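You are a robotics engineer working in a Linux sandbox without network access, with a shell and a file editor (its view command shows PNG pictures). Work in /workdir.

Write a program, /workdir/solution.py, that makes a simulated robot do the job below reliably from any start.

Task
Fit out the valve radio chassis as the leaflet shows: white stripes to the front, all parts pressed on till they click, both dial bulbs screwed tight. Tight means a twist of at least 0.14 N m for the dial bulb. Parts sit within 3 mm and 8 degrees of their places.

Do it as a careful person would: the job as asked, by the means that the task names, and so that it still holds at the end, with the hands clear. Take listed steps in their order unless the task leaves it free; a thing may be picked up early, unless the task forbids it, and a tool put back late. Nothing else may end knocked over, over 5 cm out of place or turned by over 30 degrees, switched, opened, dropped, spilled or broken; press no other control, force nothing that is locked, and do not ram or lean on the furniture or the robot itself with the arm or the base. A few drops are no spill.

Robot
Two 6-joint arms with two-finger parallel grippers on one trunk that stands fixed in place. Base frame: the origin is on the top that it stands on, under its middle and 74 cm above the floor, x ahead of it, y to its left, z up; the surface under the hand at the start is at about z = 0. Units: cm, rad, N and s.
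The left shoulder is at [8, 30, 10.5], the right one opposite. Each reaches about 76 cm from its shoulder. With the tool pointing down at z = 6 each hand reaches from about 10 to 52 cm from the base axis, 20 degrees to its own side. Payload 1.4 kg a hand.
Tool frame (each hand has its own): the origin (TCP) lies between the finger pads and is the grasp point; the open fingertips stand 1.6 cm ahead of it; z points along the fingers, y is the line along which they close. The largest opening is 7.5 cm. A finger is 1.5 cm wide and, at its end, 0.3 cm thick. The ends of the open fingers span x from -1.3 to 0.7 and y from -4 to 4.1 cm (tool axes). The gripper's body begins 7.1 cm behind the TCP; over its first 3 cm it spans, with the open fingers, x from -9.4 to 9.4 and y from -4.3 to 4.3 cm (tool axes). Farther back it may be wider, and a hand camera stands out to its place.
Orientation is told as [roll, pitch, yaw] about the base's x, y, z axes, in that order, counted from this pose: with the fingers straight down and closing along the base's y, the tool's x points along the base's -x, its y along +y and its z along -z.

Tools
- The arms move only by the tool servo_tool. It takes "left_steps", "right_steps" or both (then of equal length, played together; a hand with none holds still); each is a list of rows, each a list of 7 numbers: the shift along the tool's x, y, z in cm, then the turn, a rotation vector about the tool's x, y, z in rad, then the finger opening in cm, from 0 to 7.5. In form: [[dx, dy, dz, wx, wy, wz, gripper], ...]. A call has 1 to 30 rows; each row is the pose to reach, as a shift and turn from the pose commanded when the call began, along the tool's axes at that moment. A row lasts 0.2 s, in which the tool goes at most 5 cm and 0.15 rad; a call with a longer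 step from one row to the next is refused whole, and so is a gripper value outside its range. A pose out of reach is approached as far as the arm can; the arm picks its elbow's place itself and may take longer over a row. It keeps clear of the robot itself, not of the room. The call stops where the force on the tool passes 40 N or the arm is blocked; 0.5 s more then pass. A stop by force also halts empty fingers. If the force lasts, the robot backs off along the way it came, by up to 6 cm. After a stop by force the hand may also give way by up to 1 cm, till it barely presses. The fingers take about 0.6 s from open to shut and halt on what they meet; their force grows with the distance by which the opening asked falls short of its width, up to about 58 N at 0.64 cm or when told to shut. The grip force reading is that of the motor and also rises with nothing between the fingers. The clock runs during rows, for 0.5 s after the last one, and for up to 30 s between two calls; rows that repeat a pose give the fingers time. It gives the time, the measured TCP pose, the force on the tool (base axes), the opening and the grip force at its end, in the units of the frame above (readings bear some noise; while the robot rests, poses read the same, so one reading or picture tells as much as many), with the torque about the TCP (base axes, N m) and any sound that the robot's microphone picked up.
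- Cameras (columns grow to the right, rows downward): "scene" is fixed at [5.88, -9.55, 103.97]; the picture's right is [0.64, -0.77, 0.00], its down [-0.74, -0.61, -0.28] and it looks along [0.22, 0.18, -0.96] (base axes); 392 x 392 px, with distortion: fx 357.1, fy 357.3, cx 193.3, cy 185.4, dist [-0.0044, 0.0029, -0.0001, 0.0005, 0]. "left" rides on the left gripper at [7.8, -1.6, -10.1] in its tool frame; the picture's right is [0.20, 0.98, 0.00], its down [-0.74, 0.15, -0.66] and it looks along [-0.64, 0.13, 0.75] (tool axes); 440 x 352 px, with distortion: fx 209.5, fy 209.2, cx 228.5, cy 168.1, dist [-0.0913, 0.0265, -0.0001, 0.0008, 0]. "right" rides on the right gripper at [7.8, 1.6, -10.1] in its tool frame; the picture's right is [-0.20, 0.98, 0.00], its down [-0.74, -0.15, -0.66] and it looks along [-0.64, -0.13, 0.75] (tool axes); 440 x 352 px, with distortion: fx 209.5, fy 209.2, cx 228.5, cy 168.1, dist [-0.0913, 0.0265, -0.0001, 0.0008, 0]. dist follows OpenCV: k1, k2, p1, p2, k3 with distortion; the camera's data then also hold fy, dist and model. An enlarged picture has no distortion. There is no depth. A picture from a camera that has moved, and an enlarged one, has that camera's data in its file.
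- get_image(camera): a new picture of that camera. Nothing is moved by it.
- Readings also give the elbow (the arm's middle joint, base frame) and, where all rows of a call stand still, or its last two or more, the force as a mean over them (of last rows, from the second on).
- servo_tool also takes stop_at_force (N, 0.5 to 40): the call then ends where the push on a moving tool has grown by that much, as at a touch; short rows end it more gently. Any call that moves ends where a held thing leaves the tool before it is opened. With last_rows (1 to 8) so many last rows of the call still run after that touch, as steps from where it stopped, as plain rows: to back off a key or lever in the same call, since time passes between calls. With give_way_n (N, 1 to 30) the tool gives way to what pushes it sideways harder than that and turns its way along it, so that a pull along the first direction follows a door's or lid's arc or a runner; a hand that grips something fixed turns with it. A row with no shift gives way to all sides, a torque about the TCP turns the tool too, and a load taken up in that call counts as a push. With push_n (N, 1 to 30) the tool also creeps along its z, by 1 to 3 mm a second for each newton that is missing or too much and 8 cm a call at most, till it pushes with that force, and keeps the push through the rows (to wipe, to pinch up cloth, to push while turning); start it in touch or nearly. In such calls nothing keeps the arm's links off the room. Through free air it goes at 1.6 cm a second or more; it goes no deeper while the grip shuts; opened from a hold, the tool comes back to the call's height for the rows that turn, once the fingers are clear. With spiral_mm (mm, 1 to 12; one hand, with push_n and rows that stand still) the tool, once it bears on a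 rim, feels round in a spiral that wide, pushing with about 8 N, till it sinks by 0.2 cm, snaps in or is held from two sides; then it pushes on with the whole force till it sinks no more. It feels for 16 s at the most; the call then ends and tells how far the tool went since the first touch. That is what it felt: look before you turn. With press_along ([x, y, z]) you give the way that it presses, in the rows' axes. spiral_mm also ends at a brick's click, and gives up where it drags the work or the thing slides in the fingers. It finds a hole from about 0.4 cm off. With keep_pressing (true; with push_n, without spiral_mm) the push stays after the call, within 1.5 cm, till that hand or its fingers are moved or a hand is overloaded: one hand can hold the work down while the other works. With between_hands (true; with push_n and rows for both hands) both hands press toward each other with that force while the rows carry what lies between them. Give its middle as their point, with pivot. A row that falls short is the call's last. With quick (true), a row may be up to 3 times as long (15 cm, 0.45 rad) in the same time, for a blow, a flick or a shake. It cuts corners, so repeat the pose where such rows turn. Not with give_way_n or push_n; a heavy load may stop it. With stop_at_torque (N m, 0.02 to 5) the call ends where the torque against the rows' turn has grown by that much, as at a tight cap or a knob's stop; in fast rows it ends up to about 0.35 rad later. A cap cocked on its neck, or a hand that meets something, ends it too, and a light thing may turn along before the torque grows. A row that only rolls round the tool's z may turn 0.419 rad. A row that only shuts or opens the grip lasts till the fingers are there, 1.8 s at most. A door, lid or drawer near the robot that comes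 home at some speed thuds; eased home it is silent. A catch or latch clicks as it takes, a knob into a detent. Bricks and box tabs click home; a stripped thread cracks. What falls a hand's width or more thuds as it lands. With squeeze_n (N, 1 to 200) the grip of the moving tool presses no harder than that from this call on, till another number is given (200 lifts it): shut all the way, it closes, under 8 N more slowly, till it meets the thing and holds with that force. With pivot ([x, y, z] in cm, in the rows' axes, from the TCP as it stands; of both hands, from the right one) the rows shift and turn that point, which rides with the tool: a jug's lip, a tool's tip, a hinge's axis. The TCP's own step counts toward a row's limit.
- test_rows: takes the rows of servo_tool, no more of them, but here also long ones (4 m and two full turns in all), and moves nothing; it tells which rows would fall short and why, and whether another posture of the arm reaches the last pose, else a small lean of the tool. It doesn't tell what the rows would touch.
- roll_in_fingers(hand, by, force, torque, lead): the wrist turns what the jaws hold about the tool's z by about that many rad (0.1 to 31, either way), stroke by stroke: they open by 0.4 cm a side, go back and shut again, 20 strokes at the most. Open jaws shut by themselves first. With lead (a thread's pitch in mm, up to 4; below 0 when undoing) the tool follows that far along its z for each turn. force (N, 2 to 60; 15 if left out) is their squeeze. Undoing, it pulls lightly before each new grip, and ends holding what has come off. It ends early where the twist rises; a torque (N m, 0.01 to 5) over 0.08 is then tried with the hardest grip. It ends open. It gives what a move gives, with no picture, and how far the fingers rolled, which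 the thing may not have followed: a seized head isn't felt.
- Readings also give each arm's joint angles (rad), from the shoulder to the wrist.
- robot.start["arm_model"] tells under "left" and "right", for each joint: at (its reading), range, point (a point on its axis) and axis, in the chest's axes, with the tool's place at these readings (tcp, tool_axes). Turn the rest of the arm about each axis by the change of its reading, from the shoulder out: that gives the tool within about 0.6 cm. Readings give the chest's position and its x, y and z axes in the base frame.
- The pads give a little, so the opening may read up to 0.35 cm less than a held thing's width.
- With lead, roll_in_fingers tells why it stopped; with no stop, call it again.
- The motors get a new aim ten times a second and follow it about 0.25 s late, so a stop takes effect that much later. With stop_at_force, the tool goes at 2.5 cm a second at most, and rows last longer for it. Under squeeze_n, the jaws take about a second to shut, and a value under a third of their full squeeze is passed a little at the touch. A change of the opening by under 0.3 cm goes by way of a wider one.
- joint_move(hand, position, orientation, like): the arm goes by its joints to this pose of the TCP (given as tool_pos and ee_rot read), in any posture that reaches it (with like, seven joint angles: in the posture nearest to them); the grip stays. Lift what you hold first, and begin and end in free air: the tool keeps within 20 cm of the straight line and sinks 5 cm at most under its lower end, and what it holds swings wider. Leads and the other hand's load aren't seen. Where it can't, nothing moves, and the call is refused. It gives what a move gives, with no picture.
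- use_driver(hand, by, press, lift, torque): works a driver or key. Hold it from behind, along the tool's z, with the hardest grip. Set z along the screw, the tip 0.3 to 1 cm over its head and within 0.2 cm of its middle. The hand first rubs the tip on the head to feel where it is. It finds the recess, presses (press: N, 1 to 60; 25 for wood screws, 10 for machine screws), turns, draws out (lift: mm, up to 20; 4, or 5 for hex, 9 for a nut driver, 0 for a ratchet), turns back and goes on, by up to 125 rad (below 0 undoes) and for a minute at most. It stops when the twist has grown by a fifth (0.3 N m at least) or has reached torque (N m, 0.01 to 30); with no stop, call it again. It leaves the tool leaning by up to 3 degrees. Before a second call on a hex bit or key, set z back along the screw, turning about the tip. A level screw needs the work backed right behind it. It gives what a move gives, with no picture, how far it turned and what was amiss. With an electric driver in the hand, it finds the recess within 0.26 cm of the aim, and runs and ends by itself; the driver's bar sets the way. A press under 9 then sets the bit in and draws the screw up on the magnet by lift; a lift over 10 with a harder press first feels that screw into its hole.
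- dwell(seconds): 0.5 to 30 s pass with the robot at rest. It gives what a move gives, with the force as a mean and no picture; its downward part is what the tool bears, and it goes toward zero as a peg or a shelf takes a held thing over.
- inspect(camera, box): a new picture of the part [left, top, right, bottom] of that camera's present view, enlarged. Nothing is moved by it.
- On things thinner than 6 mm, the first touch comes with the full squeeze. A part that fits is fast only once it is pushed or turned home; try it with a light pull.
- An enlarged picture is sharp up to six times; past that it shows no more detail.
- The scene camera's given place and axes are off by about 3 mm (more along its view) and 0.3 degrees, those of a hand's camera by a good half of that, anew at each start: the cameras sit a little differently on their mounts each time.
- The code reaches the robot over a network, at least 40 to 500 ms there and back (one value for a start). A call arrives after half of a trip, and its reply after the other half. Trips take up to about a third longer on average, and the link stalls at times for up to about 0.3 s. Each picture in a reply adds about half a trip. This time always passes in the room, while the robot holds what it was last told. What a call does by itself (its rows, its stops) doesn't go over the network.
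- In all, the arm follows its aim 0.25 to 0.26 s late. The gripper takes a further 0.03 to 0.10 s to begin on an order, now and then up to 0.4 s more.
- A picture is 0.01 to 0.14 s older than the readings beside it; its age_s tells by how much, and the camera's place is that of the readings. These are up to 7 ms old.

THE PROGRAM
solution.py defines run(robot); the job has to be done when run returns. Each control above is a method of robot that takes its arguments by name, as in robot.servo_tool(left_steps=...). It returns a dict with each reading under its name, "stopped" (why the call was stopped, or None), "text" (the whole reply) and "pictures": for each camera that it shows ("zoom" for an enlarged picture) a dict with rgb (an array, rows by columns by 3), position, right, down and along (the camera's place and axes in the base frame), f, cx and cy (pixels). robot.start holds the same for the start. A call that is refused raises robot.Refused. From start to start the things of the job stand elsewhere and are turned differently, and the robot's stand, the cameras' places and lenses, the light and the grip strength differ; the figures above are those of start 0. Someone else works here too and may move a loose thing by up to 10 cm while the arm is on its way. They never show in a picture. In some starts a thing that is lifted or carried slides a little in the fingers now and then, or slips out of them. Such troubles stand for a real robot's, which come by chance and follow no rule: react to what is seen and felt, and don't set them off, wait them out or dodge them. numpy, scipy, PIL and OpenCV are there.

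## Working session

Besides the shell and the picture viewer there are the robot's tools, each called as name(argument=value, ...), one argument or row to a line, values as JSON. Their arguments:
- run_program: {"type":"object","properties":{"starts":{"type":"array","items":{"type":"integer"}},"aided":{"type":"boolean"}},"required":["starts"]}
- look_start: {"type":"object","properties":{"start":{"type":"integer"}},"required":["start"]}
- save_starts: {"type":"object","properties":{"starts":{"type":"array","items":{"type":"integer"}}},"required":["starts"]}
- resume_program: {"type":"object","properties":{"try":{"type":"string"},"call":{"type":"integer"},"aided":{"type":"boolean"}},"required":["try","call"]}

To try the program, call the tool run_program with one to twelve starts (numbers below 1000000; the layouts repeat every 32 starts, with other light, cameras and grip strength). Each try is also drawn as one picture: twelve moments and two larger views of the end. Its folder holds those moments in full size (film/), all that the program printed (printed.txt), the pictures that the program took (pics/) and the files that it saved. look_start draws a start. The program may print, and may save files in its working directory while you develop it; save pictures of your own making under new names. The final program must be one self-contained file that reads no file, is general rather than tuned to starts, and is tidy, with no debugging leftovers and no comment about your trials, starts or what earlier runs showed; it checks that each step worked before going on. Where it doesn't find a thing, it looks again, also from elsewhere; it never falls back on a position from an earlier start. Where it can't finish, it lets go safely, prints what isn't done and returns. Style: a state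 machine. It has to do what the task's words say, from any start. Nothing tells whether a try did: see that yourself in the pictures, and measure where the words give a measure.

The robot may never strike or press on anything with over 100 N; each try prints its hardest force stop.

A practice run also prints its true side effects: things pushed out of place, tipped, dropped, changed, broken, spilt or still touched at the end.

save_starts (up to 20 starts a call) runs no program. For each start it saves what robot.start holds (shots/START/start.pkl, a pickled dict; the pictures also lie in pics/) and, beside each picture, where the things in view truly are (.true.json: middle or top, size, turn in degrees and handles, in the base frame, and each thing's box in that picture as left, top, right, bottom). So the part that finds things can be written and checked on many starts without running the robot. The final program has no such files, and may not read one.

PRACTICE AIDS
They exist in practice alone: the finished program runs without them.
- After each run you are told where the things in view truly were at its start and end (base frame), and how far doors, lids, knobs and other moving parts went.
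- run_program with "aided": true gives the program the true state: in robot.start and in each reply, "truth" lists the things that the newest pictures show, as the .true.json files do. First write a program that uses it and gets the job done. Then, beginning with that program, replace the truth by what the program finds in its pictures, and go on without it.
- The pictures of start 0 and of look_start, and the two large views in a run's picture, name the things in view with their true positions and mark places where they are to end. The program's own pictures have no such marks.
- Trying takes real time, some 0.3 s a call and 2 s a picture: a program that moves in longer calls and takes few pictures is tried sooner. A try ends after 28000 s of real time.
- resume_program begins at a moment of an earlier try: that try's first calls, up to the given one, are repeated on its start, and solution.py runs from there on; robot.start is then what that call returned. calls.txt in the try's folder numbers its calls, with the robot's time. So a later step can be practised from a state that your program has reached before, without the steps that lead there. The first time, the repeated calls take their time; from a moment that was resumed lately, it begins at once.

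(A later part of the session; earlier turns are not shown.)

```bash
cd /workdir && cat src/c_models.py
```

```text
# ---------------------------------------------------------------- the kit
PLATE, BAKELITE, CHARCOAL, WHITE, BLACK = (135, 138, 130), (70, 45, 36), (48, 46, 42), (230, 225, 215), (14, 12, 10)
FORMER, METAL, BRASS, VALVE_BASE = (150, 95, 50), (185, 185, 178), (190, 150, 50), (40, 37, 35)
ORANGE, PAPER, RUST = (232, 122, 55), (232, 220, 198), (125, 68, 35)
PINS = ((0.98, 0), (0, 0.8), (0, -0.8), (-0.65, 0))
BOARD_TOP, DECK, SOCKET_TOP, HOLDER_TOP, TRANSFORMER_TOP = 2.0, 4.22, 5.92, 5.82, 8.77
BACK_ROW, MIDDLE_ROW, FRONT_ROW = 7.2, 0.4, -7.3


def block_at(low, high):
    """A box as the arm's planning knows it: pose, half sizes and whether it is round."""
    low, high = np.array(low, float), np.array(high, float)
    return pose(p=(low + high) / 2), (high - low) / 2, False


def post_at(x, y, radius, bottom, top):
    return pose(p=(x, y, (bottom + top) / 2)), np.array([radius, radius, (top - bottom) / 2]), True


def placed(bulk, T):
    return [(T @ P, half, is_round) for P, half, is_round in bulk]


def chassis_model():
    s, bulk = Shape(), [block_at((-10.5, -16.5, 0), (10.5, 16.5, DECK)), block_at((4.9, -16.0, 0), (10.0, -10.0, 8.85))]
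    s.box((-10.37, -16.4, 0), (10.37, 16.4, DECK), None, 0.25, foot=False)
    s.box((5.04, -15.83, DECK), (9.76, -10.15, TRANSFORMER_TOP), CHARCOAL, 0.5, foot=False)
    labels = [(4.35, 13.5, (200, 200, 195)), (4.35, 7.2, (62, 85, 135)), (4.35, 1.0, (62, 85, 135)), (4.35, -5.6, (70, 70, 66)),
              (-2.45, 14.0, (70, 130, 80)), (-2.45, 8.4, (180, 70, 62)), (-2.45, 2.8, (200, 160, 55)),
              (-2.45, -2.8, (180, 70, 62)), (-2.45, -8.4, (115, 75, 135)), (-2.45, -14.0, (175, 135, 70)),
              (-9.25, 14.0, (205, 115, 70)), (-9.25, -14.0, (220, 205, 160))]
    for x, y, colour in labels:
        s.label(x, y, DECK, 0.9, 1.4, colour, PLATE, 1.5)
    sockets = [(BACK_ROW, 13.5, False), (BACK_ROW, -5.6, False)] + [(MIDDLE_ROW, 14 - 5.6 * k, k % 2 == 0) for k in range(6)]
    for x, y, ringed in sockets:
        r, z = 1.74 if ringed else 1.89, SOCKET_TOP
        if ringed:
            s.lathe(x, y, [(1.95, DECK, None, None), (1.95, 5.07, None, None)], 0.5)
        s.lathe(x, y, [(r, 5.07 if ringed else DECK, BAKELITE, False), (r, z, BAKELITE, False)])
        for dx, dy in PINS:
            s.disc(x + dx, y + dy, z, 0.29, BLACK, BAKELITE, 0.5)
        s.patch([(x - r, y - 0.17, z), (x - 1.09, y - 0.17, z), (x - 1.09, y + 0.17, z), (x - r, y + 0.17, z)],
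                WHITE, BAKELITE, sides=(0, 1, 2))
        bulk.append(post_at(x, y, 1.9, DECK, z))
    for y in (7.2, 1.0):
        s.lathe(BACK_ROW, y, [(1.67, DECK, CHARCOAL, False), (1.67, SOCKET_TOP, CHARCOAL, False)])
        s.disc(BACK_ROW, y, SOCKET_TOP, 0.48, BLACK, CHARCOAL, 0.5)
        bulk.append(post_at(BACK_ROW, y, 1.7, DECK, SOCKET_TOP))
    for side in (1, -1):
        low, high = (FRONT_ROW - 1.0, 14 * side - 1.8, DECK), (FRONT_ROW + 1.0, 14 * side + 1.8, SOCKET_TOP)
        s.box(low, high, CHARCOAL)
        for dy in (0.95, -0.95):
            s.disc(FRONT_ROW, 14 * side + dy, SOCKET_TOP, 0.32, BLACK, CHARCOAL, 0.5)
        s.lathe(FRONT_ROW, 9.6 * side, [(0.83, DECK, None, None), (0.83, HOLDER_TOP, None, True)])
        s.disc(FRONT_ROW, 9.6 * side, HOLDER_TOP, 0.5, None, None)
        bulk += [block_at(low, high), post_at(FRONT_ROW, 9.6 * side, 0.8, DECK, HOLDER_TOP)]
    for y in (4.9, 0, -4.9):
        s.lathe(FRONT_ROW, y, [(0.28, 4.7, BRASS, None), (0.28, 5.6, BRASS, False)], sides=16)
        bulk += [post_at(FRONT_ROW, y, 0.3, DECK, 5.7), post_at(FRONT_ROW, y, 0.7, DECK, 4.6)]
    return s.done(), bulk


CHASSIS, CHASSIS_BULK = chassis_model()


class Furniture:
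    """Something that stands by the chassis, about at `usual`. `top` is the half size and height of a flat top."""

    def __init__(self, name, shape, bulk, usual, top=None):
        self.name, self.shape, self.bulk, self.usual, self.top = name, shape.done(), bulk, pose(p=usual), top


def add_ground(s, length, width, z, colour):
    """Spots just inside the edge of an oblong top, and on the mat just outside it."""
    edge = circle(32) / np.abs(circle(32)).max(1, keepdims=True)
    s.tint(edge * (length - 0.6, width - 0.6, 0) + z * EZ, EZ, colour)
    s.tint(edge * (length + 1.0, width + 1.0, 0), EZ, MAT)


def plank(name, usual, holes):
    s = Shape()
    s.box((-15.88, -6.62, 0), (15.88, 6.62, BOARD_TOP - 0.04), WOOD)
    for radius, places in holes.items():
        for x, y in places:
            s.disc(x, y, BOARD_TOP, radius, CHARCOAL, WOOD)
    add_ground(s, 15.9, 6.7, BOARD_TOP, WOOD)
    return Furniture(name, s, [block_at((-16, -6.7, 0), (16, 6.7, BOARD_TOP))], usual, (16, 6.7, BOARD_TOP))


def tray(usual):
    s, a, b, z = Shape(), 8.0, 6.5, 2.5
    s.patch([(a, 0.8 - b, z), (a, b - 0.8, z), (a - 0.8, b, z), (0.8 - a, b, z), (-a, b - 0.8, z), (-a, 0.8 - b, z),
             (0.8 - a, -b, z), (a - 0.8, -b, z)], ORANGE, MAT)
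    s.bodies.append(box_planes((-a, -b, 0), (a, b, z)))
    add_ground(s, a, b, z, ORANGE)
    walls = [block_at((-a, y - 0.3, 0), (a, y + 0.3, z)) for y in (0.3 - b, b - 0.3)]
    walls += [block_at((x - 0.3, -b, 0), (x + 0.3, b, z)) for x in (0.3 - a, a - 0.3)]
    return Furniture("tray", s, walls + [block_at((-a, -b, 0), (a, b, 0.6))], usual)


def speaker_basket(usual):
    s = Shape()
    s.lathe(0, 0, [(4.6, 0, RUST, False), (4.6, 0.25, RUST, False), (2.13, 2.6, RUST, None), (2.13, 4.13, RUST, True)])
    s.lid(1.5, 4.13, RUST)
    s.tint(4.2 * circle(12) + 0.5 * EZ, EZ, RUST)
    s.tint(5.3 * circle(12), EZ, MAT)
    return Furniture("speaker basket", s, [post_at(0, 0, r, 0, z) for r, z in ((4.6, 1.0), (3.7, 2.0), (2.6, 4.2))], usual)


def leaflet(usual):
    s, lean = Shape(), pose(rot_y(0.525))
    s.patch(apply(lean, [(0, 21.1, 0.5), (0, -21.1, 0.5), (0, -21.1, 30.6), (0, 21.1, 30.6)]), PAPER, None)
    s.bodies += [box_planes((0.05, -21.1, 0), (0.5, 21.1, 30.6)) @ inv(lean), box_planes((1.0, -21.1, 0), (15, 21.1, 0.5))]
    rim = [(0, y, 1.0) for y in range(-20, 21, 4)] + [(0, y, z) for y in (-20.6, 20.6) for z in range(2, 20, 3)]
    s.tint(apply(lean, rim), -lean[:3, 0], PAPER)
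    s.tint([(-0.6, y, 0) for y in range(-20, 21, 4)] + [(x, y, 0) for y in (-22, 22) for x in range(0, 12, 2)], EZ, MAT)
    return Furniture("leaflet", s, placed([block_at((-0.05, -21.2, 0), (13, 21.2, 30.8))], lean), usual)


COIL_HOLES, BLOCK_HOLES, BULB_HOLES = [(12.8, 3.5), (12.8, -3.5), (6.4, 3.5)], [(0, 3.5), (0, -3.5)], [(-6.4, 3.5), (-6.4, -3.5)]
VALVE_HOLES, CAPACITOR_HOLES = [(6.4, 3.5)] + BLOCK_HOLES + BULB_HOLES, [(12.8, -3.5), (6.4, -3.5)]
PIN_HOLES = [(x, y + side) for x, y in BLOCK_HOLES for side in (0.95, -0.95)]
BOARD = plank("board", (5.0, -25.6, 0), {1.15: COIL_HOLES, 0.55: BULB_HOLES, 0.27: PIN_HOLES})
RACK = plank("rack", (4.0, 26.0, 0), {1.15: VALVE_HOLES, 0.5: CAPACITOR_HOLES})
FURNITURE = [leaflet((23.5, 0, 0)), leaflet((23.9, -61.0, 0)), BOARD, RACK, tray((-1.5, -42.5, 0)), speaker_basket((14.6, -42.6, 0))]


# ---------------------------------------------------------------- the parts
# A part's origin is the middle of its body's underside; z runs up its axis and -x through its stripe.
AZIMUTHS = 24
TURNS = pose(rot_z(np.arange(AZIMUTHS) * 2 * np.pi / AZIMUTHS))
LYING, BLOCK_FLIP = rot_y(np.pi / 2), pose(rot(np.pi * EX), 1.94 * EZ)


class Kind:
    """A kind of part: how it looks, how it may lie, and where it may be held.

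    Going to its seat, it is among other things from `rise` above it, has to be well aligned from `entry` above it,
    and is pressed on with `push` at the most.
    """

    def __init__(self, name, shape, colour, middle, profile, tail, heights, backs, turns=AZIMUTHS, stripe=None):
        self.name, self.shape, self.colour, self.middle = name, shape.done(), colour, np.array([0, 0, middle])
        self.radius, self.top, self.tail = max(r for r, _ in profile), profile[-1][1], tail
        self.heights, self.backs, self.turns = heights, backs, turns
        self.entry, self.rise, self.lift, self.push = tail, tail, max(tail + 0.4, 1.3), 24
        self.stripe = None if stripe is None else np.array(stripe, float)
        self.bulk = [post_at(0, 0, r, low, high) for (r, high), low in zip(profile, [-tail] + [z for _, z in profile])]
        levels = np.linspace(self.radius - tail, self.top - self.radius, 4)
        self.balls = np.array([(0, 0, z, self.radius) for z in levels])
        self.widths = np.full(AZIMUTHS, 2 * self.radius)
        self.lying, self.erect = pose(LYING, self.radius * EZ), pose(p=[tail * EZ])
        self.stands, self.holes = True, (None, [])
        self.pinches = [((0, 0, z), EY, 2 * self.radius) for z in np.linspace(0.2, 0.8, 5) * self.top]

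    def rests(self, upright):
        """How it stands or lies on a level, turned every way that looks different, its middle over the origin."""
        poses = self.erect if upright else TURNS @ self.lying
        return shifted(poses, -apply(poses, self.middle)[:, 0] * (1, 1, 0))


def add_pins(s, places, radius, length, weight=1.0):
    for x, y in places:
        s.lathe(x, y, [(radius - 0.08, -length, None, False), (radius, 0.15 - length, None, None), (radius, 0, None, None)], weight, 16)


def valve(name, colour, glass, height):
    s = Shape()
    s.lathe(0, 0, [(1.525, 0, VALVE_BASE, False), (1.525, 2.15, VALVE_BASE, True)])
    s.lathe(0, 0, [(r, z, colour, False if k else None) for k, (r, z) in enumerate(glass)])
    s.patch([(-1.55, 0.18, 0.07), (-1.55, -0.18, 0.07), (-1.55, -0.18, 2.05), (-1.55, 0.18, 2.05)], WHITE, VALVE_BASE, 2.0)
    add_pins(s, PINS, 0.16, 1.5)
    radii, levels = np.array(glass).T
    s.band(1.525, [1.0], VALVE_BASE)
    for z in (4.0, 6.0, 7.5):
        s.band(np.interp(z, levels, radii), [z], colour or (115, 112, 98))
    s.lid(0.7, levels[-1] - 0.2, colour or (115, 112, 98))
    profile = [(1.1, 0), (1.6, 3.0), (radii.max(), levels[-1] - 1.0), (1.35, levels[-1])]
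    stripe = [(-1.55, 0, z, -1, 0, 0) for z in (0.45, 1.05, 1.65)]
    kind = Kind(name, s, colour or VALVE_BASE, 6.0 if colour else 1.0, profile, 1.5, [height], [0, 0.5], 1, stripe)
    kind.stands, kind.holes = False, (RACK, VALVE_HOLES)
    return kind


def coil(name, colour):
    s = Shape()
    s.lathe(0, 0, [(1.48, 0, FORMER, True), (1.48, 1.45, colour, None), (1.55, 1.5, colour, True), (1.55, 3.95, colour, True),
                   (1.48, 4.0, FORMER, None), (1.48, 4.5, FORMER, False), (1.38, 4.58, FORMER, False)])
    s.disc(0, 0, 4.6, 1.33, colour, FORMER)
    s.patch([(-1.42, -0.165, 4.62), (-0.47, -0.165, 4.62), (-0.47, 0.165, 4.62), (-1.42, 0.165, 4.62)], WHITE, colour, 2.0, (0, 1, 2))
    s.patch([(-1.5, 0.165, 0.07), (-1.5, -0.165, 0.07), (-1.5, -0.165, 1.4), (-1.5, 0.165, 1.4)], WHITE, FORMER, 1.0, (1, 3))
    add_pins(s, PINS, 0.16, 1.5)
    s.band(1.55, [2.0, 3.4], colour)
    s.band(1.48, [0.6], FORMER)
    s.lid(0.8, 4.6, colour)
    stripe = [(x, 0, 4.62, 0, 0, 1) for x in (-0.8, -1.0, -1.2)]
    kind = Kind(name, s, colour, 3.0, [(1.1, 0), (1.55, 4.6)], 1.5, [3.2], [0, 0.5], 1, stripe)
    kind.pinches.append(((0, 0, 1.55), EZ, 6.1))
    return kind


def capacitor(name, colour):
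    s = Shape()
    s.lathe(0, 0, [(1.39, 0, None, True), (1.39, 0.47, None, None), (1.5, 0.52, METAL, True), (1.5, 1.4, colour, True),
                   (1.5, 6.0, METAL, True), (1.5, 6.65, None, False), (1.35, 6.8, None, True)])
    add_pins(s, [(0, 0)], 0.4, 1.5)
    s.band(1.5, [1.9, 3.7, 5.5], colour)
    s.band(1.5, [0.9], METAL)
    s.band(0.4, [-0.8], METAL)
    s.lid(0.8, 6.8, WHITE)
    kind = Kind(name, s, colour, 3.7, [(0.4, 0), (1.5, 6.8)], 1.5, [4.2, 5.4], [0, 0.5])
    kind.stands, kind.holes = False, (RACK, CAPACITOR_HOLES)
    return kind


def can(name):
    s = Shape()
    s.lathe(0, 0, [(2.2, 0, None, False), (2.2, 7.0, None, True), (2.02, 7.2, None, True)])
    s.lid(0.7, 7.2, WHITE)
    s.lid(1.8, 7.2, WHITE)
    s.band(2.2, [5.5], (150, 145, 130))
    kind = Kind(name, s, WHITE, 7.2, [(2.2, 7.2)], 0, [6.3], [0, 0.5])
    kind.entry, kind.rise, kind.push = 0.9, 6.3, 13
    return kind


def knob(name, colour, radius):
    s = Shape()
    s.lathe(0, 0, [(radius, 0, colour, False), (radius, 1.68, colour, False), (radius - 0.19, 1.9, colour, True)])
    s.band(radius, [0.9], colour)
    s.lid(0.7 * radius, 1.9, colour)
    kind = Kind(name, s, colour, 1.2, [(radius, 1.9)], 0, [1.0], [0.9, 1.15])
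    kind.entry, kind.rise, kind.push = 1.05, 1.05, 13
    kind.balls = np.c_[(radius - 0.8) * circle(6) + 0.95 * EZ, np.full(6, 0.95)]
    return kind


def bulb(name, colour):
    s = Shape()
    s.lathe(0, 0, [(0.46, -0.9, None, False), (0.46, 0, None, None)], sides=16)
    s.lathe(0, 0, [(0.45, 0, None, False), (0.75, 0.45, None, False), (0.75, 1.6, None, False), (0.55, 2.08, None, False),
                   (0.2, 2.3, None, False)])
    s.band(0.75, [1.2], colour)
    s.lid(0.4, 2.15, colour)
    s.band(0.46, [-0.5], BRASS)
    kind = Kind(name, s, colour, 1.2, [(0.46, 0), (0.75, 2.3)], 0.9, [1.3], [0.8, 1.0, 1.2])
    kind.stands, kind.holes, kind.entry = False, (BOARD, BULB_HOLES), 0.72
    return kind


def block(name, colour):
    s = Shape()
    s.rounded_box((-0.8, -1.6, 0), (0.8, 1.6, 1.94), 0.21, colour)
    add_pins(s, [(0, 0.95), (0, -0.95)], 0.19, 1.5, 0.5)
    for y in (0.95, -0.95):
        s.disc(0, y, 1.95, 0.19, BRASS, colour)
    s.tint([(0, y, z) for y in (0.95, -0.95) for z in (-0.6, -1.1)], EX, METAL)
    s.tint([(0, y, z) for y in (0.95, -0.95) for z in (-0.6, -1.1)], -EX, METAL)
    for side in (1, -1):
        s.tint([(0.8 * side, y, z) for y in (-1.1, 0, 1.1) for z in (0.45, 1.45)], side * EX, colour)
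        s.tint([(0, 1.6 * side, z) for z in (0.5, 1.4)], side * EY, colour)
        s.tint([(0, y, 0.95 + 0.95 * side) for y in (-0.4, 0.4)], side * EZ, colour)
    kind = Kind(name, s, colour, 0.95, [(1.8, 1.9)], 1.5, [0.8, 1.0], [0.95, 1.15, 1.35, 1.55], 2)
    kind.bulk = [block_at((-0.8, -1.6, 0), (0.8, 1.6, 1.9)), block_at((-0.2, -1.16, -1.5), (0.2, 1.16, 0))]
    kind.balls = np.array([(0, y, z, r) for y in (-0.96, 0.96) for z, r in ((0.95, 1.05), (-1.2, 0.3))])
    kind.widths, kind.lying, kind.stands = np.array([3.2, 1.6, 3.2, 1.6]), pose(LYING, 0.8 * EZ), False
    kind.pinches = [((0, 0, z), EY, 3.2) for z in (0.25, 0.7, 1.2, 1.65)] + [((0, y, 0.23), EZ, 3.35) for y in (0.95, -0.95)]
    kind.holes = BOARD, BLOCK_HOLES
    kind.erect = np.concatenate([TURNS[:12] @ BLOCK_FLIP, TURNS @ pose(rot(np.pi / 2 * EX), 1.6 * EZ)])
    return kind


def block_pins():
    s = Shape()
    add_pins(s, [(0, 0.95), (0, -0.95)], 0.19, 1.5)
    s.bodies.append(box_planes((-0.8, -1.6, 0), (0.8, 1.6, 1.94)))
    return s.done()


STRAIGHT_GLASS = ((1.44, 2.15), (1.70, 3.2), (1.70, 7.55), (1.14, 8.62), (0.37, 9.0))
RED_VALVE = valve("red valve", (165, 45, 38), STRAIGHT_GLASS, 6.8)
GOLD_VALVE = valve("gold valve", (175, 130, 55), STRAIGHT_GLASS, 6.8)
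BLACK_VALVE = valve("black valve", (52, 49, 46), ((1.41, 2.15), (1.45, 3.2), (2.1, 6.65), (2.06, 7.7), (1.43, 8.97), (0.43, 9.4)), 7.4)
CLEAR_VALVE = valve("clear valve", None, ((1.4, 2.15), (1.5, 3.25), (2.05, 6.0), (1.95, 6.8), (1.36, 8.26), (1.34, 9.15), (0.5, 9.9)), 6.6)
GREEN_COIL, YELLOW_COIL = coil("green coil", (65, 140, 65)), coil("yellow coil", (225, 180, 45))
PURPLE_COIL, CAPACITOR = coil("purple coil", (125, 68, 145)), capacitor("capacitor", (65, 95, 160))
BROWN_KNOB, BLACK_KNOB = knob("brown knob", (72, 46, 36), 1.28), knob("black knob", (50, 48, 45), 1.88)
ORANGE_BLOCK, CREAM_BLOCK = block("orange block", ORANGE), block("cream block", (245, 230, 183))
BLOCKS, BLOCK_PINS = (ORANGE_BLOCK, CREAM_BLOCK), block_pins()
LOOKALIKES = (RED_VALVE, GOLD_VALVE, GREEN_COIL, YELLOW_COIL, PURPLE_COIL) + BLOCKS
CAN, BULB = can("screening can"), bulb("dial bulb", (218, 202, 160))

# The leaflet's steps: each part's kind and where its origin goes on the chassis. Low parts come before tall neighbours.
STEPS = [[(BULB, (FRONT_ROW, 9.6, 6.0)), (BULB, (FRONT_ROW, -9.6, 6.0)),
          (BROWN_KNOB, (FRONT_ROW, 4.9, 4.8)), (BROWN_KNOB, (FRONT_ROW, -4.9, 4.8)), (BLACK_KNOB, (FRONT_ROW, 0, 4.8)),
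          (ORANGE_BLOCK, (FRONT_ROW, 14.0, SOCKET_TOP)), (CREAM_BLOCK, (FRONT_ROW, -14.0, SOCKET_TOP))],
         [(CAPACITOR, (BACK_ROW, 1.0, SOCKET_TOP)), (CAPACITOR, (BACK_ROW, 7.2, SOCKET_TOP)),
          (PURPLE_COIL, (MIDDLE_ROW, -8.4, SOCKET_TOP)), (YELLOW_COIL, (MIDDLE_ROW, 2.8, SOCKET_TOP)),
          (GREEN_COIL, (MIDDLE_ROW, 14.0, SOCKET_TOP)),
          (BLACK_VALVE, (BACK_ROW, -5.6, SOCKET_TOP)), (CLEAR_VALVE, (BACK_ROW, 13.5, SOCKET_TOP))],
         [(CAN, (MIDDLE_ROW, -8.4, DECK)), (CAN, (MIDDLE_ROW, 2.8, DECK)), (CAN, (MIDDLE_ROW, 14.0, DECK)),
          (GOLD_VALVE, (MIDDLE_ROW, -14.0, SOCKET_TOP)), (RED_VALVE, (MIDDLE_ROW, -2.8, SOCKET_TOP)),
          (RED_VALVE, (MIDDLE_ROW, 8.4, SOCKET_TOP))]]
KIT = [kind for step in STEPS for kind, _ in step]
KINDS = list(dict.fromkeys(KIT))
# How a kit is laid out: where on which plank a kind may be, and on which levels it may stand (True) or lie (False).
LIES = [(0.0, False), (BOARD_TOP, False)]
USUAL = {**{kind: (*kind.holes, []) for kind in (RED_VALVE, GOLD_VALVE, BLACK_VALVE, CLEAR_VALVE, BULB)},
         **{kind: (*kind.holes, LIES) for kind in (CAPACITOR, ORANGE_BLOCK, CREAM_BLOCK)},
         **{kind: (BOARD, COIL_HOLES, LIES + [(0.0, True), (BOARD_TOP, True)]) for kind in (PURPLE_COIL, YELLOW_COIL, GREEN_COIL)},
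         **{kind: (None, [], [(BOARD_TOP, True)]) for kind in (BLACK_KNOB, BROWN_KNOB)},
         CAN: (RACK, [(12.8, 3.5), (-12.8, 3.5), (-12.8, -3.5)], [(BOARD_TOP, True)])}
```

```bash
cd /workdir && cat src/d_arm.py src/e_paths.py
```

```text
# ---------------------------------------------------------------- keeping clear of things
class Room:
    """Boxes and cylinders over the table, to be kept clear of."""

    def __init__(self, bulk):
        self.poses = np.array([T for T, _, _ in bulk], np.float32)
        self.halves = np.array([half for _, half, _ in bulk], np.float32)
        self.round = np.array([is_round for _, _, is_round in bulk])
        self.extent = (np.abs(self.poses[:, :3, :3]) @ self.halves[:, :, None])[:, :, 0]

    def clearance(self, balls, most=3.0):
        """For balls (x, y, z, radius) of any leading shape: the room around each, up to so much."""
        flat = balls.reshape(-1, 4).astype(np.float32).T.copy()
        gaps = np.minimum(flat[2] - flat[3], most)
        reach = flat[3] + most
        low, high = flat[:3] - reach, flat[:3] + reach
        starts, ends = self.poses[:, :3, 3] - self.extent, self.poses[:, :3, 3] + self.extent
        for k in np.flatnonzero((starts < high.max(1, initial=-999)).all(1) & (ends > low.min(1, initial=999)).all(1)):
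            near = np.flatnonzero(((starts[k, :, None] < high) & (ends[k, :, None] > low)).all(0))
            out = np.abs(self.poses[k, :3, :3].T @ (flat[:3, near] - self.poses[k, :3, 3:]))
            if self.round[k]:
                out = np.array([np.hypot(out[0], out[1]), out[2]]) - self.halves[k, 1:, None]
            else:
                out -= self.halves[k, :, None]
            distance = np.linalg.norm(np.maximum(out, 0), axis=0) + np.minimum(out.max(0), 0)
            gaps[near] = np.minimum(gaps[near], distance - flat[3, near])
        return gaps.reshape(balls.shape[:-1])


def finger_balls():
    """One finger as balls; y counts outwards from its inner face."""
    balls = []
    for z, radius, count in ((1.42, 0.2, 3), (0.75, 0.32, 3), (-0.15, 0.48, 3), (-1.25, 0.68, 3), (-2.6, 0.95, 3)):
        for x in np.linspace(0.6 - 0.8 * radius, z - 2.15 + 1.2 * radius, count):
            balls.append((x, radius, z, radius))
    return np.array(balls + [(x, 1.35, z, 1.4) for x, z in ((-0.6, -4.6), (-2.8, -4.6), (-5.0, -4.9), (-0.6, -6.4), (-8.0, -7.0))])


FINGER_BALLS = finger_balls()
TIP_BALLS = 18
BODY_BALLS = np.array([(x, y, -8.3, 1.6) for x in (-0.8, -4.4, -7.9) for y in (-2.9, 0, 2.9)]
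                      + [(-4.4, 0, -11.5, 3.4), (-7.6, 0, -10.3, 2.1), (-4.4, 0, -16.6, 4.3)])
CAMERA_BALLS = np.array([(8.4, 1.7, -10.7, 2.2), (5.2, 1.1, -11.2, 1.3), (2.2, 0.6, -11.4, 1.3)])
GUARDED_BALLS = np.array([(x, side * y, z, r) for side in (1, -1) for x, y, z, r in (
    (0, 3.9, 1.4, 0.05), (-0.6, 5.1, -4.6, 1.1), (-5, 5.1, -4.9, 0.85), (-8, 5.1, -7, 1.1),
    (-0.8, 2.9, -8.3, 1.15), (-7.9, 2.9, -8.3, 1.0))]
    + [(-4.4, 0, -11.5, 2.5), (-4.4, 0, -16.6, 2.4), (8.4, 1.7, -10.7, 0.9), (4, 0.9, -11.3, 0.65)])
CAMERA_MOUNT = {"left": pose(rot((-0.599, -0.488, 1.303)), (7.758, -1.606, -9.998)),
                "right": pose(rot((-0.515, -0.633, 1.690)), (7.762, 1.607, -10.069))}
FIELD = np.linspace(-1.4, 1.4, 57)
NO_LOAD = np.zeros((0, 4))


def fingers_at(opening):
    finger = FINGER_BALLS + np.multiply.outer(np.divide(opening, 2), [0, 1, 0, 0])[..., None, :]
    return np.stack([finger, finger * (1, -1, 1, 1)], -2).reshape(finger.shape[:-2] + (2 * len(FINGER_BALLS), 4))


def moved_balls(T, balls):
    centres = apply(T, balls[..., :3])
    return np.concatenate([centres, np.broadcast_to(balls[..., 3:], centres.shape[:-1] + (1,))], -1)


def from_line(points, start, end):
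    """Distances of rows of points from the lines between two points."""
    start, span = start[..., None, :], (end - start)[..., None, :]
    share = np.clip(((points - start) * span).sum(-1) / (span * span).sum(-1), 0, 1)
    return np.linalg.norm(points - start - share[..., None] * span, axis=-1)


def guard_gap(side, q):
    """About how far the hand is from where the robot itself stops it short of its trunk, the arm's base or the upper arm."""
    T, points, axes = arm_chain(side, q)
    base, shoulder, elbow, wrist, centre = (points[..., k, :] for k in range(5))
    hand = apply(T, GUARDED_BALLS[:, :3] * (1, -1 if side == "left" else 1, 1))
    hand = np.concatenate([hand, np.stack([centre - 4.0 * axes[..., 4, :], wrist], -2)], -2)
    back = 0.73 * np.cross(unit(elbow - shoulder), axes[..., 1, :])
    out = np.maximum(np.abs(hand - ARM_BASE[side] - 0.85 * EX) - (1.05, 8.45, 4.65), 0)
    gaps = [from_line(hand, 0 * EZ, 6.2 * EZ) - 4.9, from_line(hand, base, base + 10 * EZ) - 5.25,
            np.linalg.norm(out, axis=-1) - 2.7, from_line(hand, shoulder + back, elbow + back) - 5.7]
    return (np.min(gaps, 0) - np.r_[GUARDED_BALLS[:, 3], 3.5, 4.45]).min(-1)


def dense(path, step=0.03):
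    """A path of joint angles with no joint going farther than so much from point to point."""
    path = np.asarray(path)
    counts = np.maximum(np.ceil(np.abs(np.diff(path[:, :6], axis=0)).max(1) / step), 1).astype(int)
    return np.vstack([a + (b - a) * np.arange(n)[:, None] / n for a, b, n in zip(path, path[1:], counts)] + [path[-1]])


def gripper_solids(opening):
    """What the gripper hides from its own camera, with a little to spare."""
    corners = np.array([(0.75, -0.12, 1.75), (-0.7, -0.12, 1.75), (0.75, 0.5, 1.75), (-0.7, 0.5, 1.75),
                        (0.85, -0.05, -5.6), (0.85, 3.0, -5.6), (-7.9, -0.05, -5.6), (-7.9, 3.0, -5.6)])
    fingers = [hull_planes((corners + (0, opening / 2, 0)) * (1, side, 1)) for side in (1, -1)]
    return Solids(fingers + [box_planes((-9.6, -6.5, -16), (1.0, 6.5, -5.5))])


# ---------------------------------------------------------------- one arm
STIFFNESS = np.array([80.0, 80.0, 80.0, 10.0, 10.0, 10.0])
FRICTION = np.array([5.0, 10.0, 9.0, 8.0, 7.0, 8.0]) * 1e-3
JOINT_COSTS = np.array([1.0, 1.0, 0.8, 0.6, 0.6, 0.4])
# How far the hand may truly lie from its readings, in six groups of six: the joints' zeros, their sag under the
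# hand's weight, their errors that change with their angles, the stand, the camera's mount, and the rest.
ERROR_SIZES = np.array([(0.015, 0.03, 0.04, 0.045, 0.035, 0.035), (0.001, 0.03, 0.04, 0.045, 0.02, 0.005),
                        (0.005, 0.05, 0.015, 0.01, 0.01, 0.003), (1.3, 0.8, 0.5, 0.01, 0.01, 0.02),
                        (0.12, 0.12, 0.15, 0.004, 0.004, 0.004), (0.045, 0.045, 0.045, 0.002, 0.002, 0.002)]).ravel()
JOINTS, STAND, MOUNT, REST = slice(0, 18), slice(18, 24), slice(24, 30), slice(30, 36)


def kinship(q, other, width):
    """How alike postures are, from 0 to 1."""
    return np.exp(-(((q - other) * JOINT_COSTS / width) ** 2).sum(-1))


class Mishap(Exception):
    """A move ended otherwise than it was meant to."""


class Arm:
    """Moves one arm, and learns from its camera where its hand truly is."""

    def __init__(self, robot, side):
        self.robot, self.side = robot, side
        self.errors, self.doubt, self.snapped = np.zeros(36), np.diag(ERROR_SIZES ** 2), False
        self.parking = np.array([1.1 if side == "left" else -0.45, -0.5, 1.5, 1.0, 0, 0])
        self.read(robot.start)
        self.aim, self.aim_known = self.joints.copy(), False
        self.opening, self.last_look, self.troubles, self.barred = 7.5, self.joints, [], []
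        self.lens, self.gain = View(robot.start["pictures"][side]), np.ones(3, np.float32)
        self.fixed_balls = np.vstack([BODY_BALLS, CAMERA_BALLS * (1, -1 if side == "left" else 1, 1, 1)])
        self.field = self.free_field()
        q = np.random.default_rng(0).uniform((-2.3, -0.9, 0.65, 0.4, -0.9, -1.9), (2.3, 1.0, 2.7, 1.48, 0.9, 1.9), (14000, 6))
        T = forward(side, q)
        self.lookouts = q[(np.abs(T[:, 2, 3] - 24) < 9) & (T[:, 2, 2] < -0.6) & (T[:, 0, 3] > 0)]
        self.novelty = np.ones(len(self.lookouts))

    def read(self, reply):
        q = joints_from_reading(self.side, reply[self.side + "_joint angles"])
        weights = np.repeat([100.0, 1500.0], 3)
        gap = difference(pose_from_reading(self.side, reply), forward(self.side, q)) * weights
        rows = np.vstack([jacobian(self.side, q) * weights[:, None], 2000 * np.eye(6)])
        self.joints = q + np.linalg.lstsq(rows, np.r_[gap, np.zeros(6)], rcond=None)[0]
        self.width = reply[self.side + "_gripper_width"]
        self.twist = reply[self.side + "_torque"][2]
        self.snapped |= any(line.startswith("heard") and ("snap" in line or "click" in line) for line in reply["text"].splitlines())
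        return reply

    def parked(self):
        return np.abs(self.joints - self.parking).max() < 0.1

    # where the hand is
    def error_terms(self, q):
        T, points, axes = arm_chain(self.side, q)
        levers = T[..., None, :3, 3] - 12 * T[..., None, :3, 2] - 4 * T[..., None, :3, 0] - points
        return np.stack([np.ones_like(q), (levers[..., 0] * axes[..., 1] - levers[..., 1] * axes[..., 0]) / 30, np.cos(q) - 0.7], -2)

    def joint_errors(self, q):
        return (self.errors[JOINTS].reshape(3, 6) * self.error_terms(q)).sum(-2)

    def ends(self):
        base, stand, mount, rest = pose(p=ARM_BASE[self.side]), self.errors[STAND], self.errors[MOUNT], self.errors[REST]
        return nudged(base, stand) @ inv(base), nudged(np.eye(4), mount + rest)

    def hand(self, q=None):
        q = self.joints if q is None else q
        before, after = self.ends()
        return before @ forward(self.side, q + self.joint_errors(q)) @ after

    def solve(self, T):
        """The readings at which the hand truly has these poses, and how far they are inside its reach."""
        before, after = self.ends()
        true, margin = inverse(self.side, inv(before) @ T @ inv(after))
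        q = true - self.joint_errors(true - self.joint_errors(true))
        inside = np.minimum(np.minimum(q, true + 0.03) - JOINT_LOW, JOINT_HIGH - np.maximum(q, true - 0.03))
        return q, np.minimum(margin, inside.min(-1))

    def sensitivity(self, point):
        """How the errors shift and turn the hand, told about a point in the room."""
        T, J = self.hand(), jacobian(self.side, self.joints, point)
        own = lever(point - T[:3, 3]) @ np.kron(np.eye(2), T[:3, :3])
        return np.hstack([J * term for term in self.error_terms(self.joints)] + [lever(point - ARM_BASE[self.side]), own, own])

    def uncertainty(self, point):
        G = self.sensitivity(point)
        return G @ self.doubt @ G.T

    def learn(self, fit, T, own=np.zeros((6, 6))):
        """Takes in that a thing at T, give or take its own covariance, was seen as the fit tells. Gives its likeliest pose."""
        G = -self.sensitivity(T[:3, 3])
        before = G @ self.doubt @ G.T + own
        weight, step = np.linalg.inv(before), difference(fit.T, T)
        gain = self.doubt @ G.T @ weight
        self.errors = self.errors + gain @ step
        self.doubt = self.doubt - gain @ (before - np.linalg.inv(weight + fit.information)) @ gain.T
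        return nudged(T, own @ weight @ step)

    def distrust(self, share):
        """Gives up a share of what was learnt."""
        self.doubt = self.doubt + share * (np.diag(ERROR_SIZES ** 2) - self.doubt)

    def forget_locals(self):
        kept = np.ones(36)
        kept[REST] = 0.9 * np.exp(-np.abs(self.joints - self.last_look).sum() / 0.5)
        fresh = (1 - kept ** 2) * ERROR_SIZES ** 2
        fresh[STAND] += np.array([0.015, 0.015, 0, 0, 0, 0.0003]) ** 2
        self.errors, self.doubt = self.errors * kept, self.doubt * np.outer(kept, kept) + np.diag(fresh)
        self.last_look = self.joints

    # pictures
    def look(self, points=None, size=None):
        """A picture, enlarged on some points with so much around them if they are given."""
        self.forget_locals()
        if points is None:
            picture = self.robot.get_image(camera=self.side)["pictures"][self.side]
        else:
            pixels, depth = self.aimed(self.lens).project(np.atleast_2d(points))
            rim = size * self.lens.focal[0] / np.maximum(depth, 3.0)[:, None]
            low, high, whole = (pixels - rim).min(0), (pixels + rim).max(0), self.lens.size
            span = whole * np.clip(((high - low) / whole).max(), 0.17, 0.99)
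            corner = np.clip((low + high - span) / 2, 0, whole - span - 1)
            picture = self.robot.inspect(camera=self.side, box=[int(v) for v in (*corner, *(corner + span))])["pictures"]["zoom"]
        return self.aimed(View(picture))

    def aimed(self, view):
        T = self.hand()
        view.camera, view.blockers, view.gain = T @ CAMERA_MOUNT[self.side], gripper_solids(self.width).at(T), self.gain
        return view

    def sight(self, q, spots, near):
        """How well the camera would show spots (point and normal) from each posture, from 0 to 1."""
        cameras, spots = (self.hand(q) @ CAMERA_MOUNT[self.side]).astype(np.float32), spots.astype(np.float32)
        rays = spots[:, :3] - cameras[:, None, :3, 3]
        local, distance = rays @ cameras[:, :3, :3], np.linalg.norm(rays, axis=-1)
        cells = (local[..., :2] / np.maximum(local[..., 2:], 0.1) + FIELD[-1]) / (FIELD[1] - FIELD[0])
        cells = np.clip(cells + 0.5, 0, len(FIELD) - 1).astype(np.int16)
        facing = np.clip(-(rays * spots[:, 3:6]).sum(-1) / distance / 0.4 - 0.85, 0, 1)
        return self.field[cells[..., 1], cells[..., 0]] * np.minimum(near / distance, 1) ** 2 * facing

    def free_field(self):
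        """The directions in which the camera sees past the open fingers."""
        view = self.aimed(self.lens)
        points = apply(view.camera, 30 * np.stack(np.broadcast_arrays(FIELD, FIELD[:, None], 1.0), -1).reshape(-1, 3))
        free = view.shows(points, 10).reshape(len(FIELD), -1).astype(np.uint8)
        return np.clip((cv2.distanceTransform(free, cv2.DIST_L2, 3) - 1) / 3.5, 0, 1) ** 0.7

    # room taken up
    def balls(self, q, opening, load=NO_LOAD, T=None):
        """The hand, what it holds and the arm as balls; the fingertips come first."""
        T = self.hand(q) if T is None else T
        _, points, axes = arm_chain(self.side, q)
        links = [points[..., 4, :] - 4.0 * axes[..., 4, :], points[..., 3, :]]
        links += [points[..., 3, :] + s * (points[..., 2, :] - points[..., 3, :]) for s in (0.25, 0.5, 0.75, 1.0)]
        links = np.stack(links, -2)
        links = np.concatenate([links, np.full(links.shape[:-1] + (1,), 5.0)], -1)
        return np.concatenate([moved_balls(T, fingers_at(opening)), moved_balls(T, np.vstack([self.fixed_balls, load])), links], -2)

    def clearance(self, room, q, opening, load=NO_LOAD, T=None):
        """The room around each ball, and last that which the robot's own guard may still grant."""
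        balls = self.balls(q, opening, load, T)
        gaps = room.clearance(balls)
        if len(load):
            points, held = arm_chain(self.side, q)[1], slice(-6 - len(load), -6)
            for a, b, radius in ((0, 1, 4.6), (1, 2, 3.7)):
                distance = from_line(balls[..., held, :3], points[..., a, :], points[..., b, :])
                gaps[..., held] = np.minimum(gaps[..., held], distance - load[:, 3] - radius)
        return np.concatenate([gaps, self.guard(q)[..., None] + 0.2], -1)

    def guard(self, q):
        """How far the hand is from where the robot stops it, less about the postures that the robot has barred."""
        errors = [(max(guard_gap(self.side, other), 0) + 0.4) * kinship(q, other, 0.35) for other in self.barred]
        return guard_gap(self.side, q) - np.max(errors, 0, initial=0)

    def allowed(self, q):
        """Whether the robot's own guard lets the arm have these joint angles. Where that is in doubt, the robot is asked."""
        if not -0.2 < self.guard(q) < 3.0:
            return self.guard(q) > 0
        for folded in ((-0.95, 2.15, 1.1), (-0.6, 1.6, 1.3)):
            way = [self.aim] + [np.r_[end[0], folded, end[4:]] for end in (self.aim, q)] + [q]
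            aims = np.vstack([np.linspace(a, b, 11)[1:] for a, b in zip(way, way[1:])])
            if "30 (row" not in self.robot.test_rows(**self.rows(aims))["text"]:
                return True
        self.barred.append(q)
        return False

    def barred_on(self, path):
        """Asks the robot about a path; gives the first joint angles on it that its guard bars, if there are any."""
        aims = path[np.linspace(len(path) - 1, 0, min(len(path), 30)).astype(int)[::-1]]
        row = re.search(r"row (\d+):[^;]*would meet", self.robot.test_rows(**self.rows(aims))["text"])
        return aims[int(row[1]) - 1] if row else None

    def shyness(self, q):
        """A cost for postures like those in which something has gone wrong."""
        return sum(2.5 * kinship(q, other, 0.2) for other in self.troubles)

    def bulk(self, q):
        """This arm as something for the other one to keep clear of."""
        points = arm_chain(self.side, q)[1]
        upper = [np.r_[points[1] + s * (points[2] - points[1]), 5.0] for s in (0, 0.25, 0.5, 0.75)]
        balls = np.vstack([self.balls(q, 7.5)[2 * len(FINGER_BALLS) - 8:], upper, np.r_[self.hand(q)[:3, 3], 4.0]])
        return [post_at(x, y, r + 3, z - r - 3, z + r + 3) for x, y, z, r in balls] + [post_at(*points[0, :2], 7.0, 0, 12)]

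    # moving
    def rows(self, aims):
        steps = inv(forward(self.side, self.aim)) @ forward(self.side, aims)
        turns = rotvec(steps[:, :3, :3])
        for before, turn in zip(turns, turns[1:]):
            if before @ turn < -4:
                turn -= 2 * np.pi * unit(turn)
        return {self.side + "_steps": np.c_[steps[:, :3, 3], turns, np.full(len(steps), self.opening)].tolist()}

    def play(self, aims, opening=None, **options):
        """Sends joint aims as rows."""
        self.opening = self.opening if opening is None else float(np.clip(opening, 0, 7.5))
        aims = np.clip(np.atleast_2d(aims), JOINT_LOW + 0.002, JOINT_HIGH - 0.002)
        for first in range(0, len(aims), 30):
            way = np.vstack([self.aim, aims[first:first + 30]])
            reply = self.read(self.robot.servo_tool(**self.rows(way[1:]), **options))
            self.aim = way[-1]
            self.aim_known &= bool(guard_gap(self.side, way[1:]).min() > 2.0)
            if reply["stopped"] or "out of reach" in reply["text"]:
                self.aim, self.aim_known = self.joints.copy(), False
                short = re.search(r"\(row (\d+):.*short by ([\d.]+) cm", reply["text"])
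                if short and not reply["stopped"]:
                    # Only a stop takes the aim back to where the hand is; a push stays on.
                    last = way[int(short[1]) - 1:][:2]
                    self.aim = last.mean(0) if np.abs(last[1] - last[0]).max() < 0.05 else self.aim
                self.barred += [self.aim] * ("would meet" in reply["text"])
                raise Mishap(reply["stopped"] or "the arm fell short")

    def follow(self, path, speed=1.0, opening=None, rest=0, **options):
        """Goes from the present aim through the joint aims of a path, starting and ending gently."""
        path = np.vstack([self.aim, np.clip(path, JOINT_LOW + 0.002, JOINT_HIGH - 0.002)])
        path = dense(np.c_[path, np.r_[np.ravel(speed)[0], np.broadcast_to(speed, len(path) - 1)]])
        path, speed = path[:, :6], path[1:, 6]
        T = forward(self.side, path)
        shifts = np.linalg.norm(np.diff(T[:, :3, 3], axis=0), axis=1)
        turns = np.linalg.norm(rotvec(T[1:, :3, :3] @ np.swapaxes(T[:-1, :3, :3], 1, 2)), axis=1)
        lengths = np.max([shifts / 4.7, turns / 0.14, np.abs(np.diff(path, axis=0)).max(1) / 0.2], axis=0) / speed
        marks = np.r_[0, np.cumsum(lengths + 1e-9)]
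        count = int(np.ceil(marks[-1] + min(marks[-1], 2.0)))
        pace = np.minimum(np.minimum(np.arange(1, count + 1), np.arange(count, 0, -1)) / 3, 1.0)
        pace = pace if marks[-1] <= pace.sum() else np.ones(count)
        times = np.cumsum(pace) / pace.sum() * marks[-1]
        aims = np.array([np.interp(times, marks, column) for column in path.T]).T
        self.play(np.vstack([aims] + [aims[-1]] * rest), opening, **options)

    def renew_aim(self):
        """In free air: makes the robot's aim and the one reckoned with here the same again."""
        q = np.clip(self.joints, JOINT_LOW + 0.03, JOINT_HIGH - 0.03)
        T = forward(self.side, q)
        angles = Rotation.from_matrix(T[:3, :3] @ TOOL_DOWN).as_euler("xyz")
        try:
            self.read(self.robot.joint_move(hand=self.side, position=T[:3, 3].tolist(), orientation=angles.tolist()))
        except self.robot.Refused:
            return
        self.aim, self.aim_known = q, True

    def miss(self, q, point):
        """How far a point that rides with the hand, and the hand's turn, are from where they would be at q."""
        gap = jacobian(self.side, self.joints, point) @ (q - self.joints)
        return np.linalg.norm(gap[:3]), np.linalg.norm(gap[3:])

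    def settle(self, T, point=None, within=0.1, tries=4, free=True):
        """Works off what friction leaves between the hand and a pose close by. A free hand far from its aim belies that aim."""
        q = self.solve(T)[0]
        point = T[:3, 3] if point is None else point
        for _ in range(tries):
            shift, turn = self.miss(q, point)
            if shift < within and turn < 0.2 * within:
                return
            self.aim_known &= not (free and (np.abs(self.aim - self.joints) > 2.5 * FRICTION).any())
            if not self.aim_known:
                self.aim = self.joints + np.clip(self.aim - self.joints, -2 * FRICTION, 2 * FRICTION)
            lead = np.clip(self.aim - self.joints - 0.3 * (q - self.joints), -3 * FRICTION, 3 * FRICTION)
            self.follow([q + np.where(np.abs(q - self.joints) > 2 * FRICTION, 0.8 * FRICTION * np.sign(q - self.joints), lead)], 0.6)

    def leading(self, path, pushes, point):
        """Aims that lead a path of readings by the joints' friction and by pushes downwards."""
        lead, aims = np.clip(self.aim - self.joints, -1.5 * FRICTION, 1.5 * FRICTION), []
        for before, q, push in zip(path, path[1:], pushes):
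            lead = lead + (FRICTION * np.sign(q - before) - lead) * np.clip(np.abs(q - before) / 0.002 - 0.3, 0, 0.6)
            aims.append(q + lead + self.give(q, point, push))
        return aims

    def glide(self, path, speed, push=0.0, point=0 * EZ, rest=0):
        """Follows a path of readings closely, with a push downwards that grows along it."""
        self.follow(self.leading(path, push * np.linspace(0, 1, len(path))[1:] ** 2, point), speed, rest=rest)

    def trace(self, path, push, point):
        """Follows a path of readings closely, a row to each point, pushing downwards all the way."""
        self.play(self.leading(path, np.full(len(path), push), point))

    def give(self, q, point, push):
        """How far the soft joints give way when a point on the hand pushes down so hard."""
        _, points, axes = arm_chain(self.side, q)
        return np.cross(axes, point[..., None, :] - points)[..., 2] * -push / 100 / STIFFNESS

    def grip(self, opening, squeeze=200):
        self.play([self.aim] * 3, opening, squeeze_n=squeeze)


# ---------------------------------------------------------------- ways through the room
TRAVEL_GAP, TRAVEL_HEIGHT = 1.5, 6.0
# Shoulder, elbow and wrist pitch of postures in which an arm swings over the bench.
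RAISED = [(-0.3, 1.7, 0.9), (-0.5, 1.5, 1.2), (0.1, 1.2, 0.9), (-0.65, 1.85, 1.4)]


def ladder(arm, q, pivot):
    """Joint angles that raise a point of the hand step by step, the hand leaning out as little as its wrist and body allow."""
    T = arm.hand(q)
    point = apply(T, pivot)
    out = np.array([np.cos(q[0]), np.sin(q[0]), 0])
    leans, shifts = (g.ravel() for g in np.meshgrid(np.arange(0, 1.3, 0.03), [0, 1.5, 4, 8, -1.5, -4, -8]))
    leaning = pose(rot(np.outer(leans, np.cross(out, EZ))), point + np.outer(shifts, out)) @ shifted(T, -point)
    rungs, guard = [q], max(arm.guard(q), 0.3)
    for height in np.arange(1.0, 25.0, 1.5):
        options, margins = arm.solve(shifted(leaning, height * EZ))
        good = np.flatnonzero((margins > 0.02) & (np.abs(options - rungs[-1]).max(1) < 0.6))
        if not len(good):
            break
        tight = np.maximum(min(guard + 0.15 * height - 0.3, 1.6) - arm.guard(options[good]), 0)
        stretched = 3 * np.maximum(min(q[2], 0.8) - options[good, 2], 0)
        rungs.append(options[good[np.argmin((leans + 0.15 * np.abs(shifts))[good] + tight + stretched)]])
    return np.array(rungs)


def way_out(arm, room, q, opening):
    """The rungs that raise the hand from around a thing till it is clear, open or shut; and the least room on the way."""
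    rungs = ladder(arm, q, np.zeros(3))
    narrow, shut, wide = (arm.clearance(room, rungs, width).min(-1) for width in (opening, 0.0, 7.5))
    clear = np.minimum(np.minimum(shut, wide), 1.2)
    best = np.argmax(clear - 0.05 * np.arange(len(clear)))
    count = max(best + 1, 3)
    return rungs[:count], min(narrow[1:count].min(initial=9), clear[best] - 0.45)


def misses(nodes, q):
    """By how much the straight links between postures miss one more."""
    spans, towards = (nodes - nodes[:, None]) * JOINT_COSTS, ((q - nodes) * JOINT_COSTS)[:, None]
    share = np.clip((towards * spans).sum(-1) / ((spans * spans).sum(-1) + 1e-9), 0, 1)
    return np.linalg.norm(towards - share[..., None] * spans, axis=-1)


def route(arm, room, goal, opening, load=NO_LOAD):
    """A clear path of joint angles from where the arm is to a goal, with a speed for each point; None if there is none."""
    def gaps(path):
        return arm.clearance(room, path, opening, load).min(-1)

    def lowest(path):
        balls = arm.balls(path, opening, load)
        return (balls[..., 2] - balls[..., 3]).min(-1)

    def climb(q):
        """Small steps up and away from things, where the straight way up is blocked."""
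        steps = [q]
        for _ in range(24):
            options = np.clip(steps[-1] + rng.normal(0, 0.025, (50, 6)) / JOINT_COSTS, JOINT_LOW + 0.03, JOINT_HIGH - 0.03)
            worth = np.minimum(gaps(options), 2.5) + 0.25 * lowest(options) - 2 * np.linalg.norm(options[:, 1:4] - RAISED[-1], axis=1)
            steps.append(options[np.argmax(worth)])
        return np.array(steps)

    held = moved_balls(arm.hand(), load)
    pivot = load[np.argmin(held[:, 2]), :3] if len(load) else np.zeros(3)
    up, down = ladder(arm, arm.joints, pivot), ladder(arm, goal, pivot)
    rng, chains, refusals = np.random.default_rng(0), [(0, up), (len(up), down)], 0
    for extra in (0, 60, 200):
        if extra:
            chains += [(0, climb(arm.joints)), (len(up), climb(goal))]
        shares = np.repeat(np.linspace(0, 1, 5), len(RAISED))[:, None] * np.ones(6)
        vias = arm.joints + np.vstack([shares, rng.uniform(-0.1, 1.1, (extra, 6))]) * (goal - arm.joints)
        vias[:, 1:4] = np.resize(RAISED, (len(vias), 3))
        vias[len(shares):] = np.clip(vias[len(shares):] + rng.normal(0, 0.35, (extra, 6)), JOINT_LOW + 0.1, JOINT_HIGH - 0.1)
        nodes = np.vstack([chain for _, chain in chains] + [vias])
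        room_at, height = gaps(nodes), lowest(nodes)
        lengths = np.linalg.norm((nodes[:, None] - nodes) * JOINT_COSTS, axis=2)
        tools = forward(arm.side, nodes)[:, :3, 3]
        short = (np.linalg.norm(tools[:, None] - tools, axis=2) < 6) & (lengths < 0.3)
        wanted = TRAVEL_GAP if extra < 200 else 0.5
        free = (room_at >= wanted) & (height >= TRAVEL_HEIGHT)
        needs = np.where(short, np.minimum(np.minimum.outer(room_at, room_at) - 0.1, wanted), wanted)
        usable = np.outer(free, free) | (short & (needs > 0))
        for (root, chain), end in zip(chains, np.cumsum([len(chain) for _, chain in chains])):
            k = np.r_[root, end - len(chain) + 1:end]
            needs[k[:-1], k[1:]] = needs[k[1:], k[:-1]] = min(room_at[root] - 0.15, 0.15)
            usable[k[:-1], k[1:]] = usable[k[1:], k[:-1]] = True
        lengths = np.where(usable, lengths + 0.01 + 0.3 * lengths * np.exp(-np.minimum.outer(room_at, room_at)), 0)
        checked = set()
        for _ in range(120):
            cost, previous = dijkstra(lengths, indices=len(up), return_predecessors=True)
            if np.isinf(cost[0]):
                break
            way = [0]
            while way[-1] != len(up):
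                way.append(previous[way[-1]])
            for a, b in zip(way, way[1:]):
                if (a, b) not in checked:
                    between = dense(nodes[[a, b]])
                    along = gaps(between)
                    if along.min() < needs[a, b] or (not short[a, b] and free[a] and lowest(between).min() < TRAVEL_HEIGHT - 1):
                        # The links that pass close to a posture deep in something needn't be tried.
                        passing = misses(nodes, between[np.argmin(along)]) < 0.04 * (wanted - along.min())
                        lengths[passing & ~short] = lengths[a, b] = lengths[b, a] = 0
                        break
                    checked.add((a, b))
            else:
                path = dense(nodes[way])[1:]
                barred = arm.barred_on(path) if len(path) > 1 else None
                if barred is None:
                    return path, np.clip(gaps(path) / 2.5, 0.25, 1.0)
                refusals += 1
                if refusals > 20 or (barred == goal).all():
                    return None
                from_ends = np.linalg.norm((nodes[[0, len(up)]] - barred) * JOINT_COSTS, axis=1).min()
                lengths[misses(nodes, barred) < 0.3 * min(from_ends, 0.6) + 1e-6] = 0
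    return None
```

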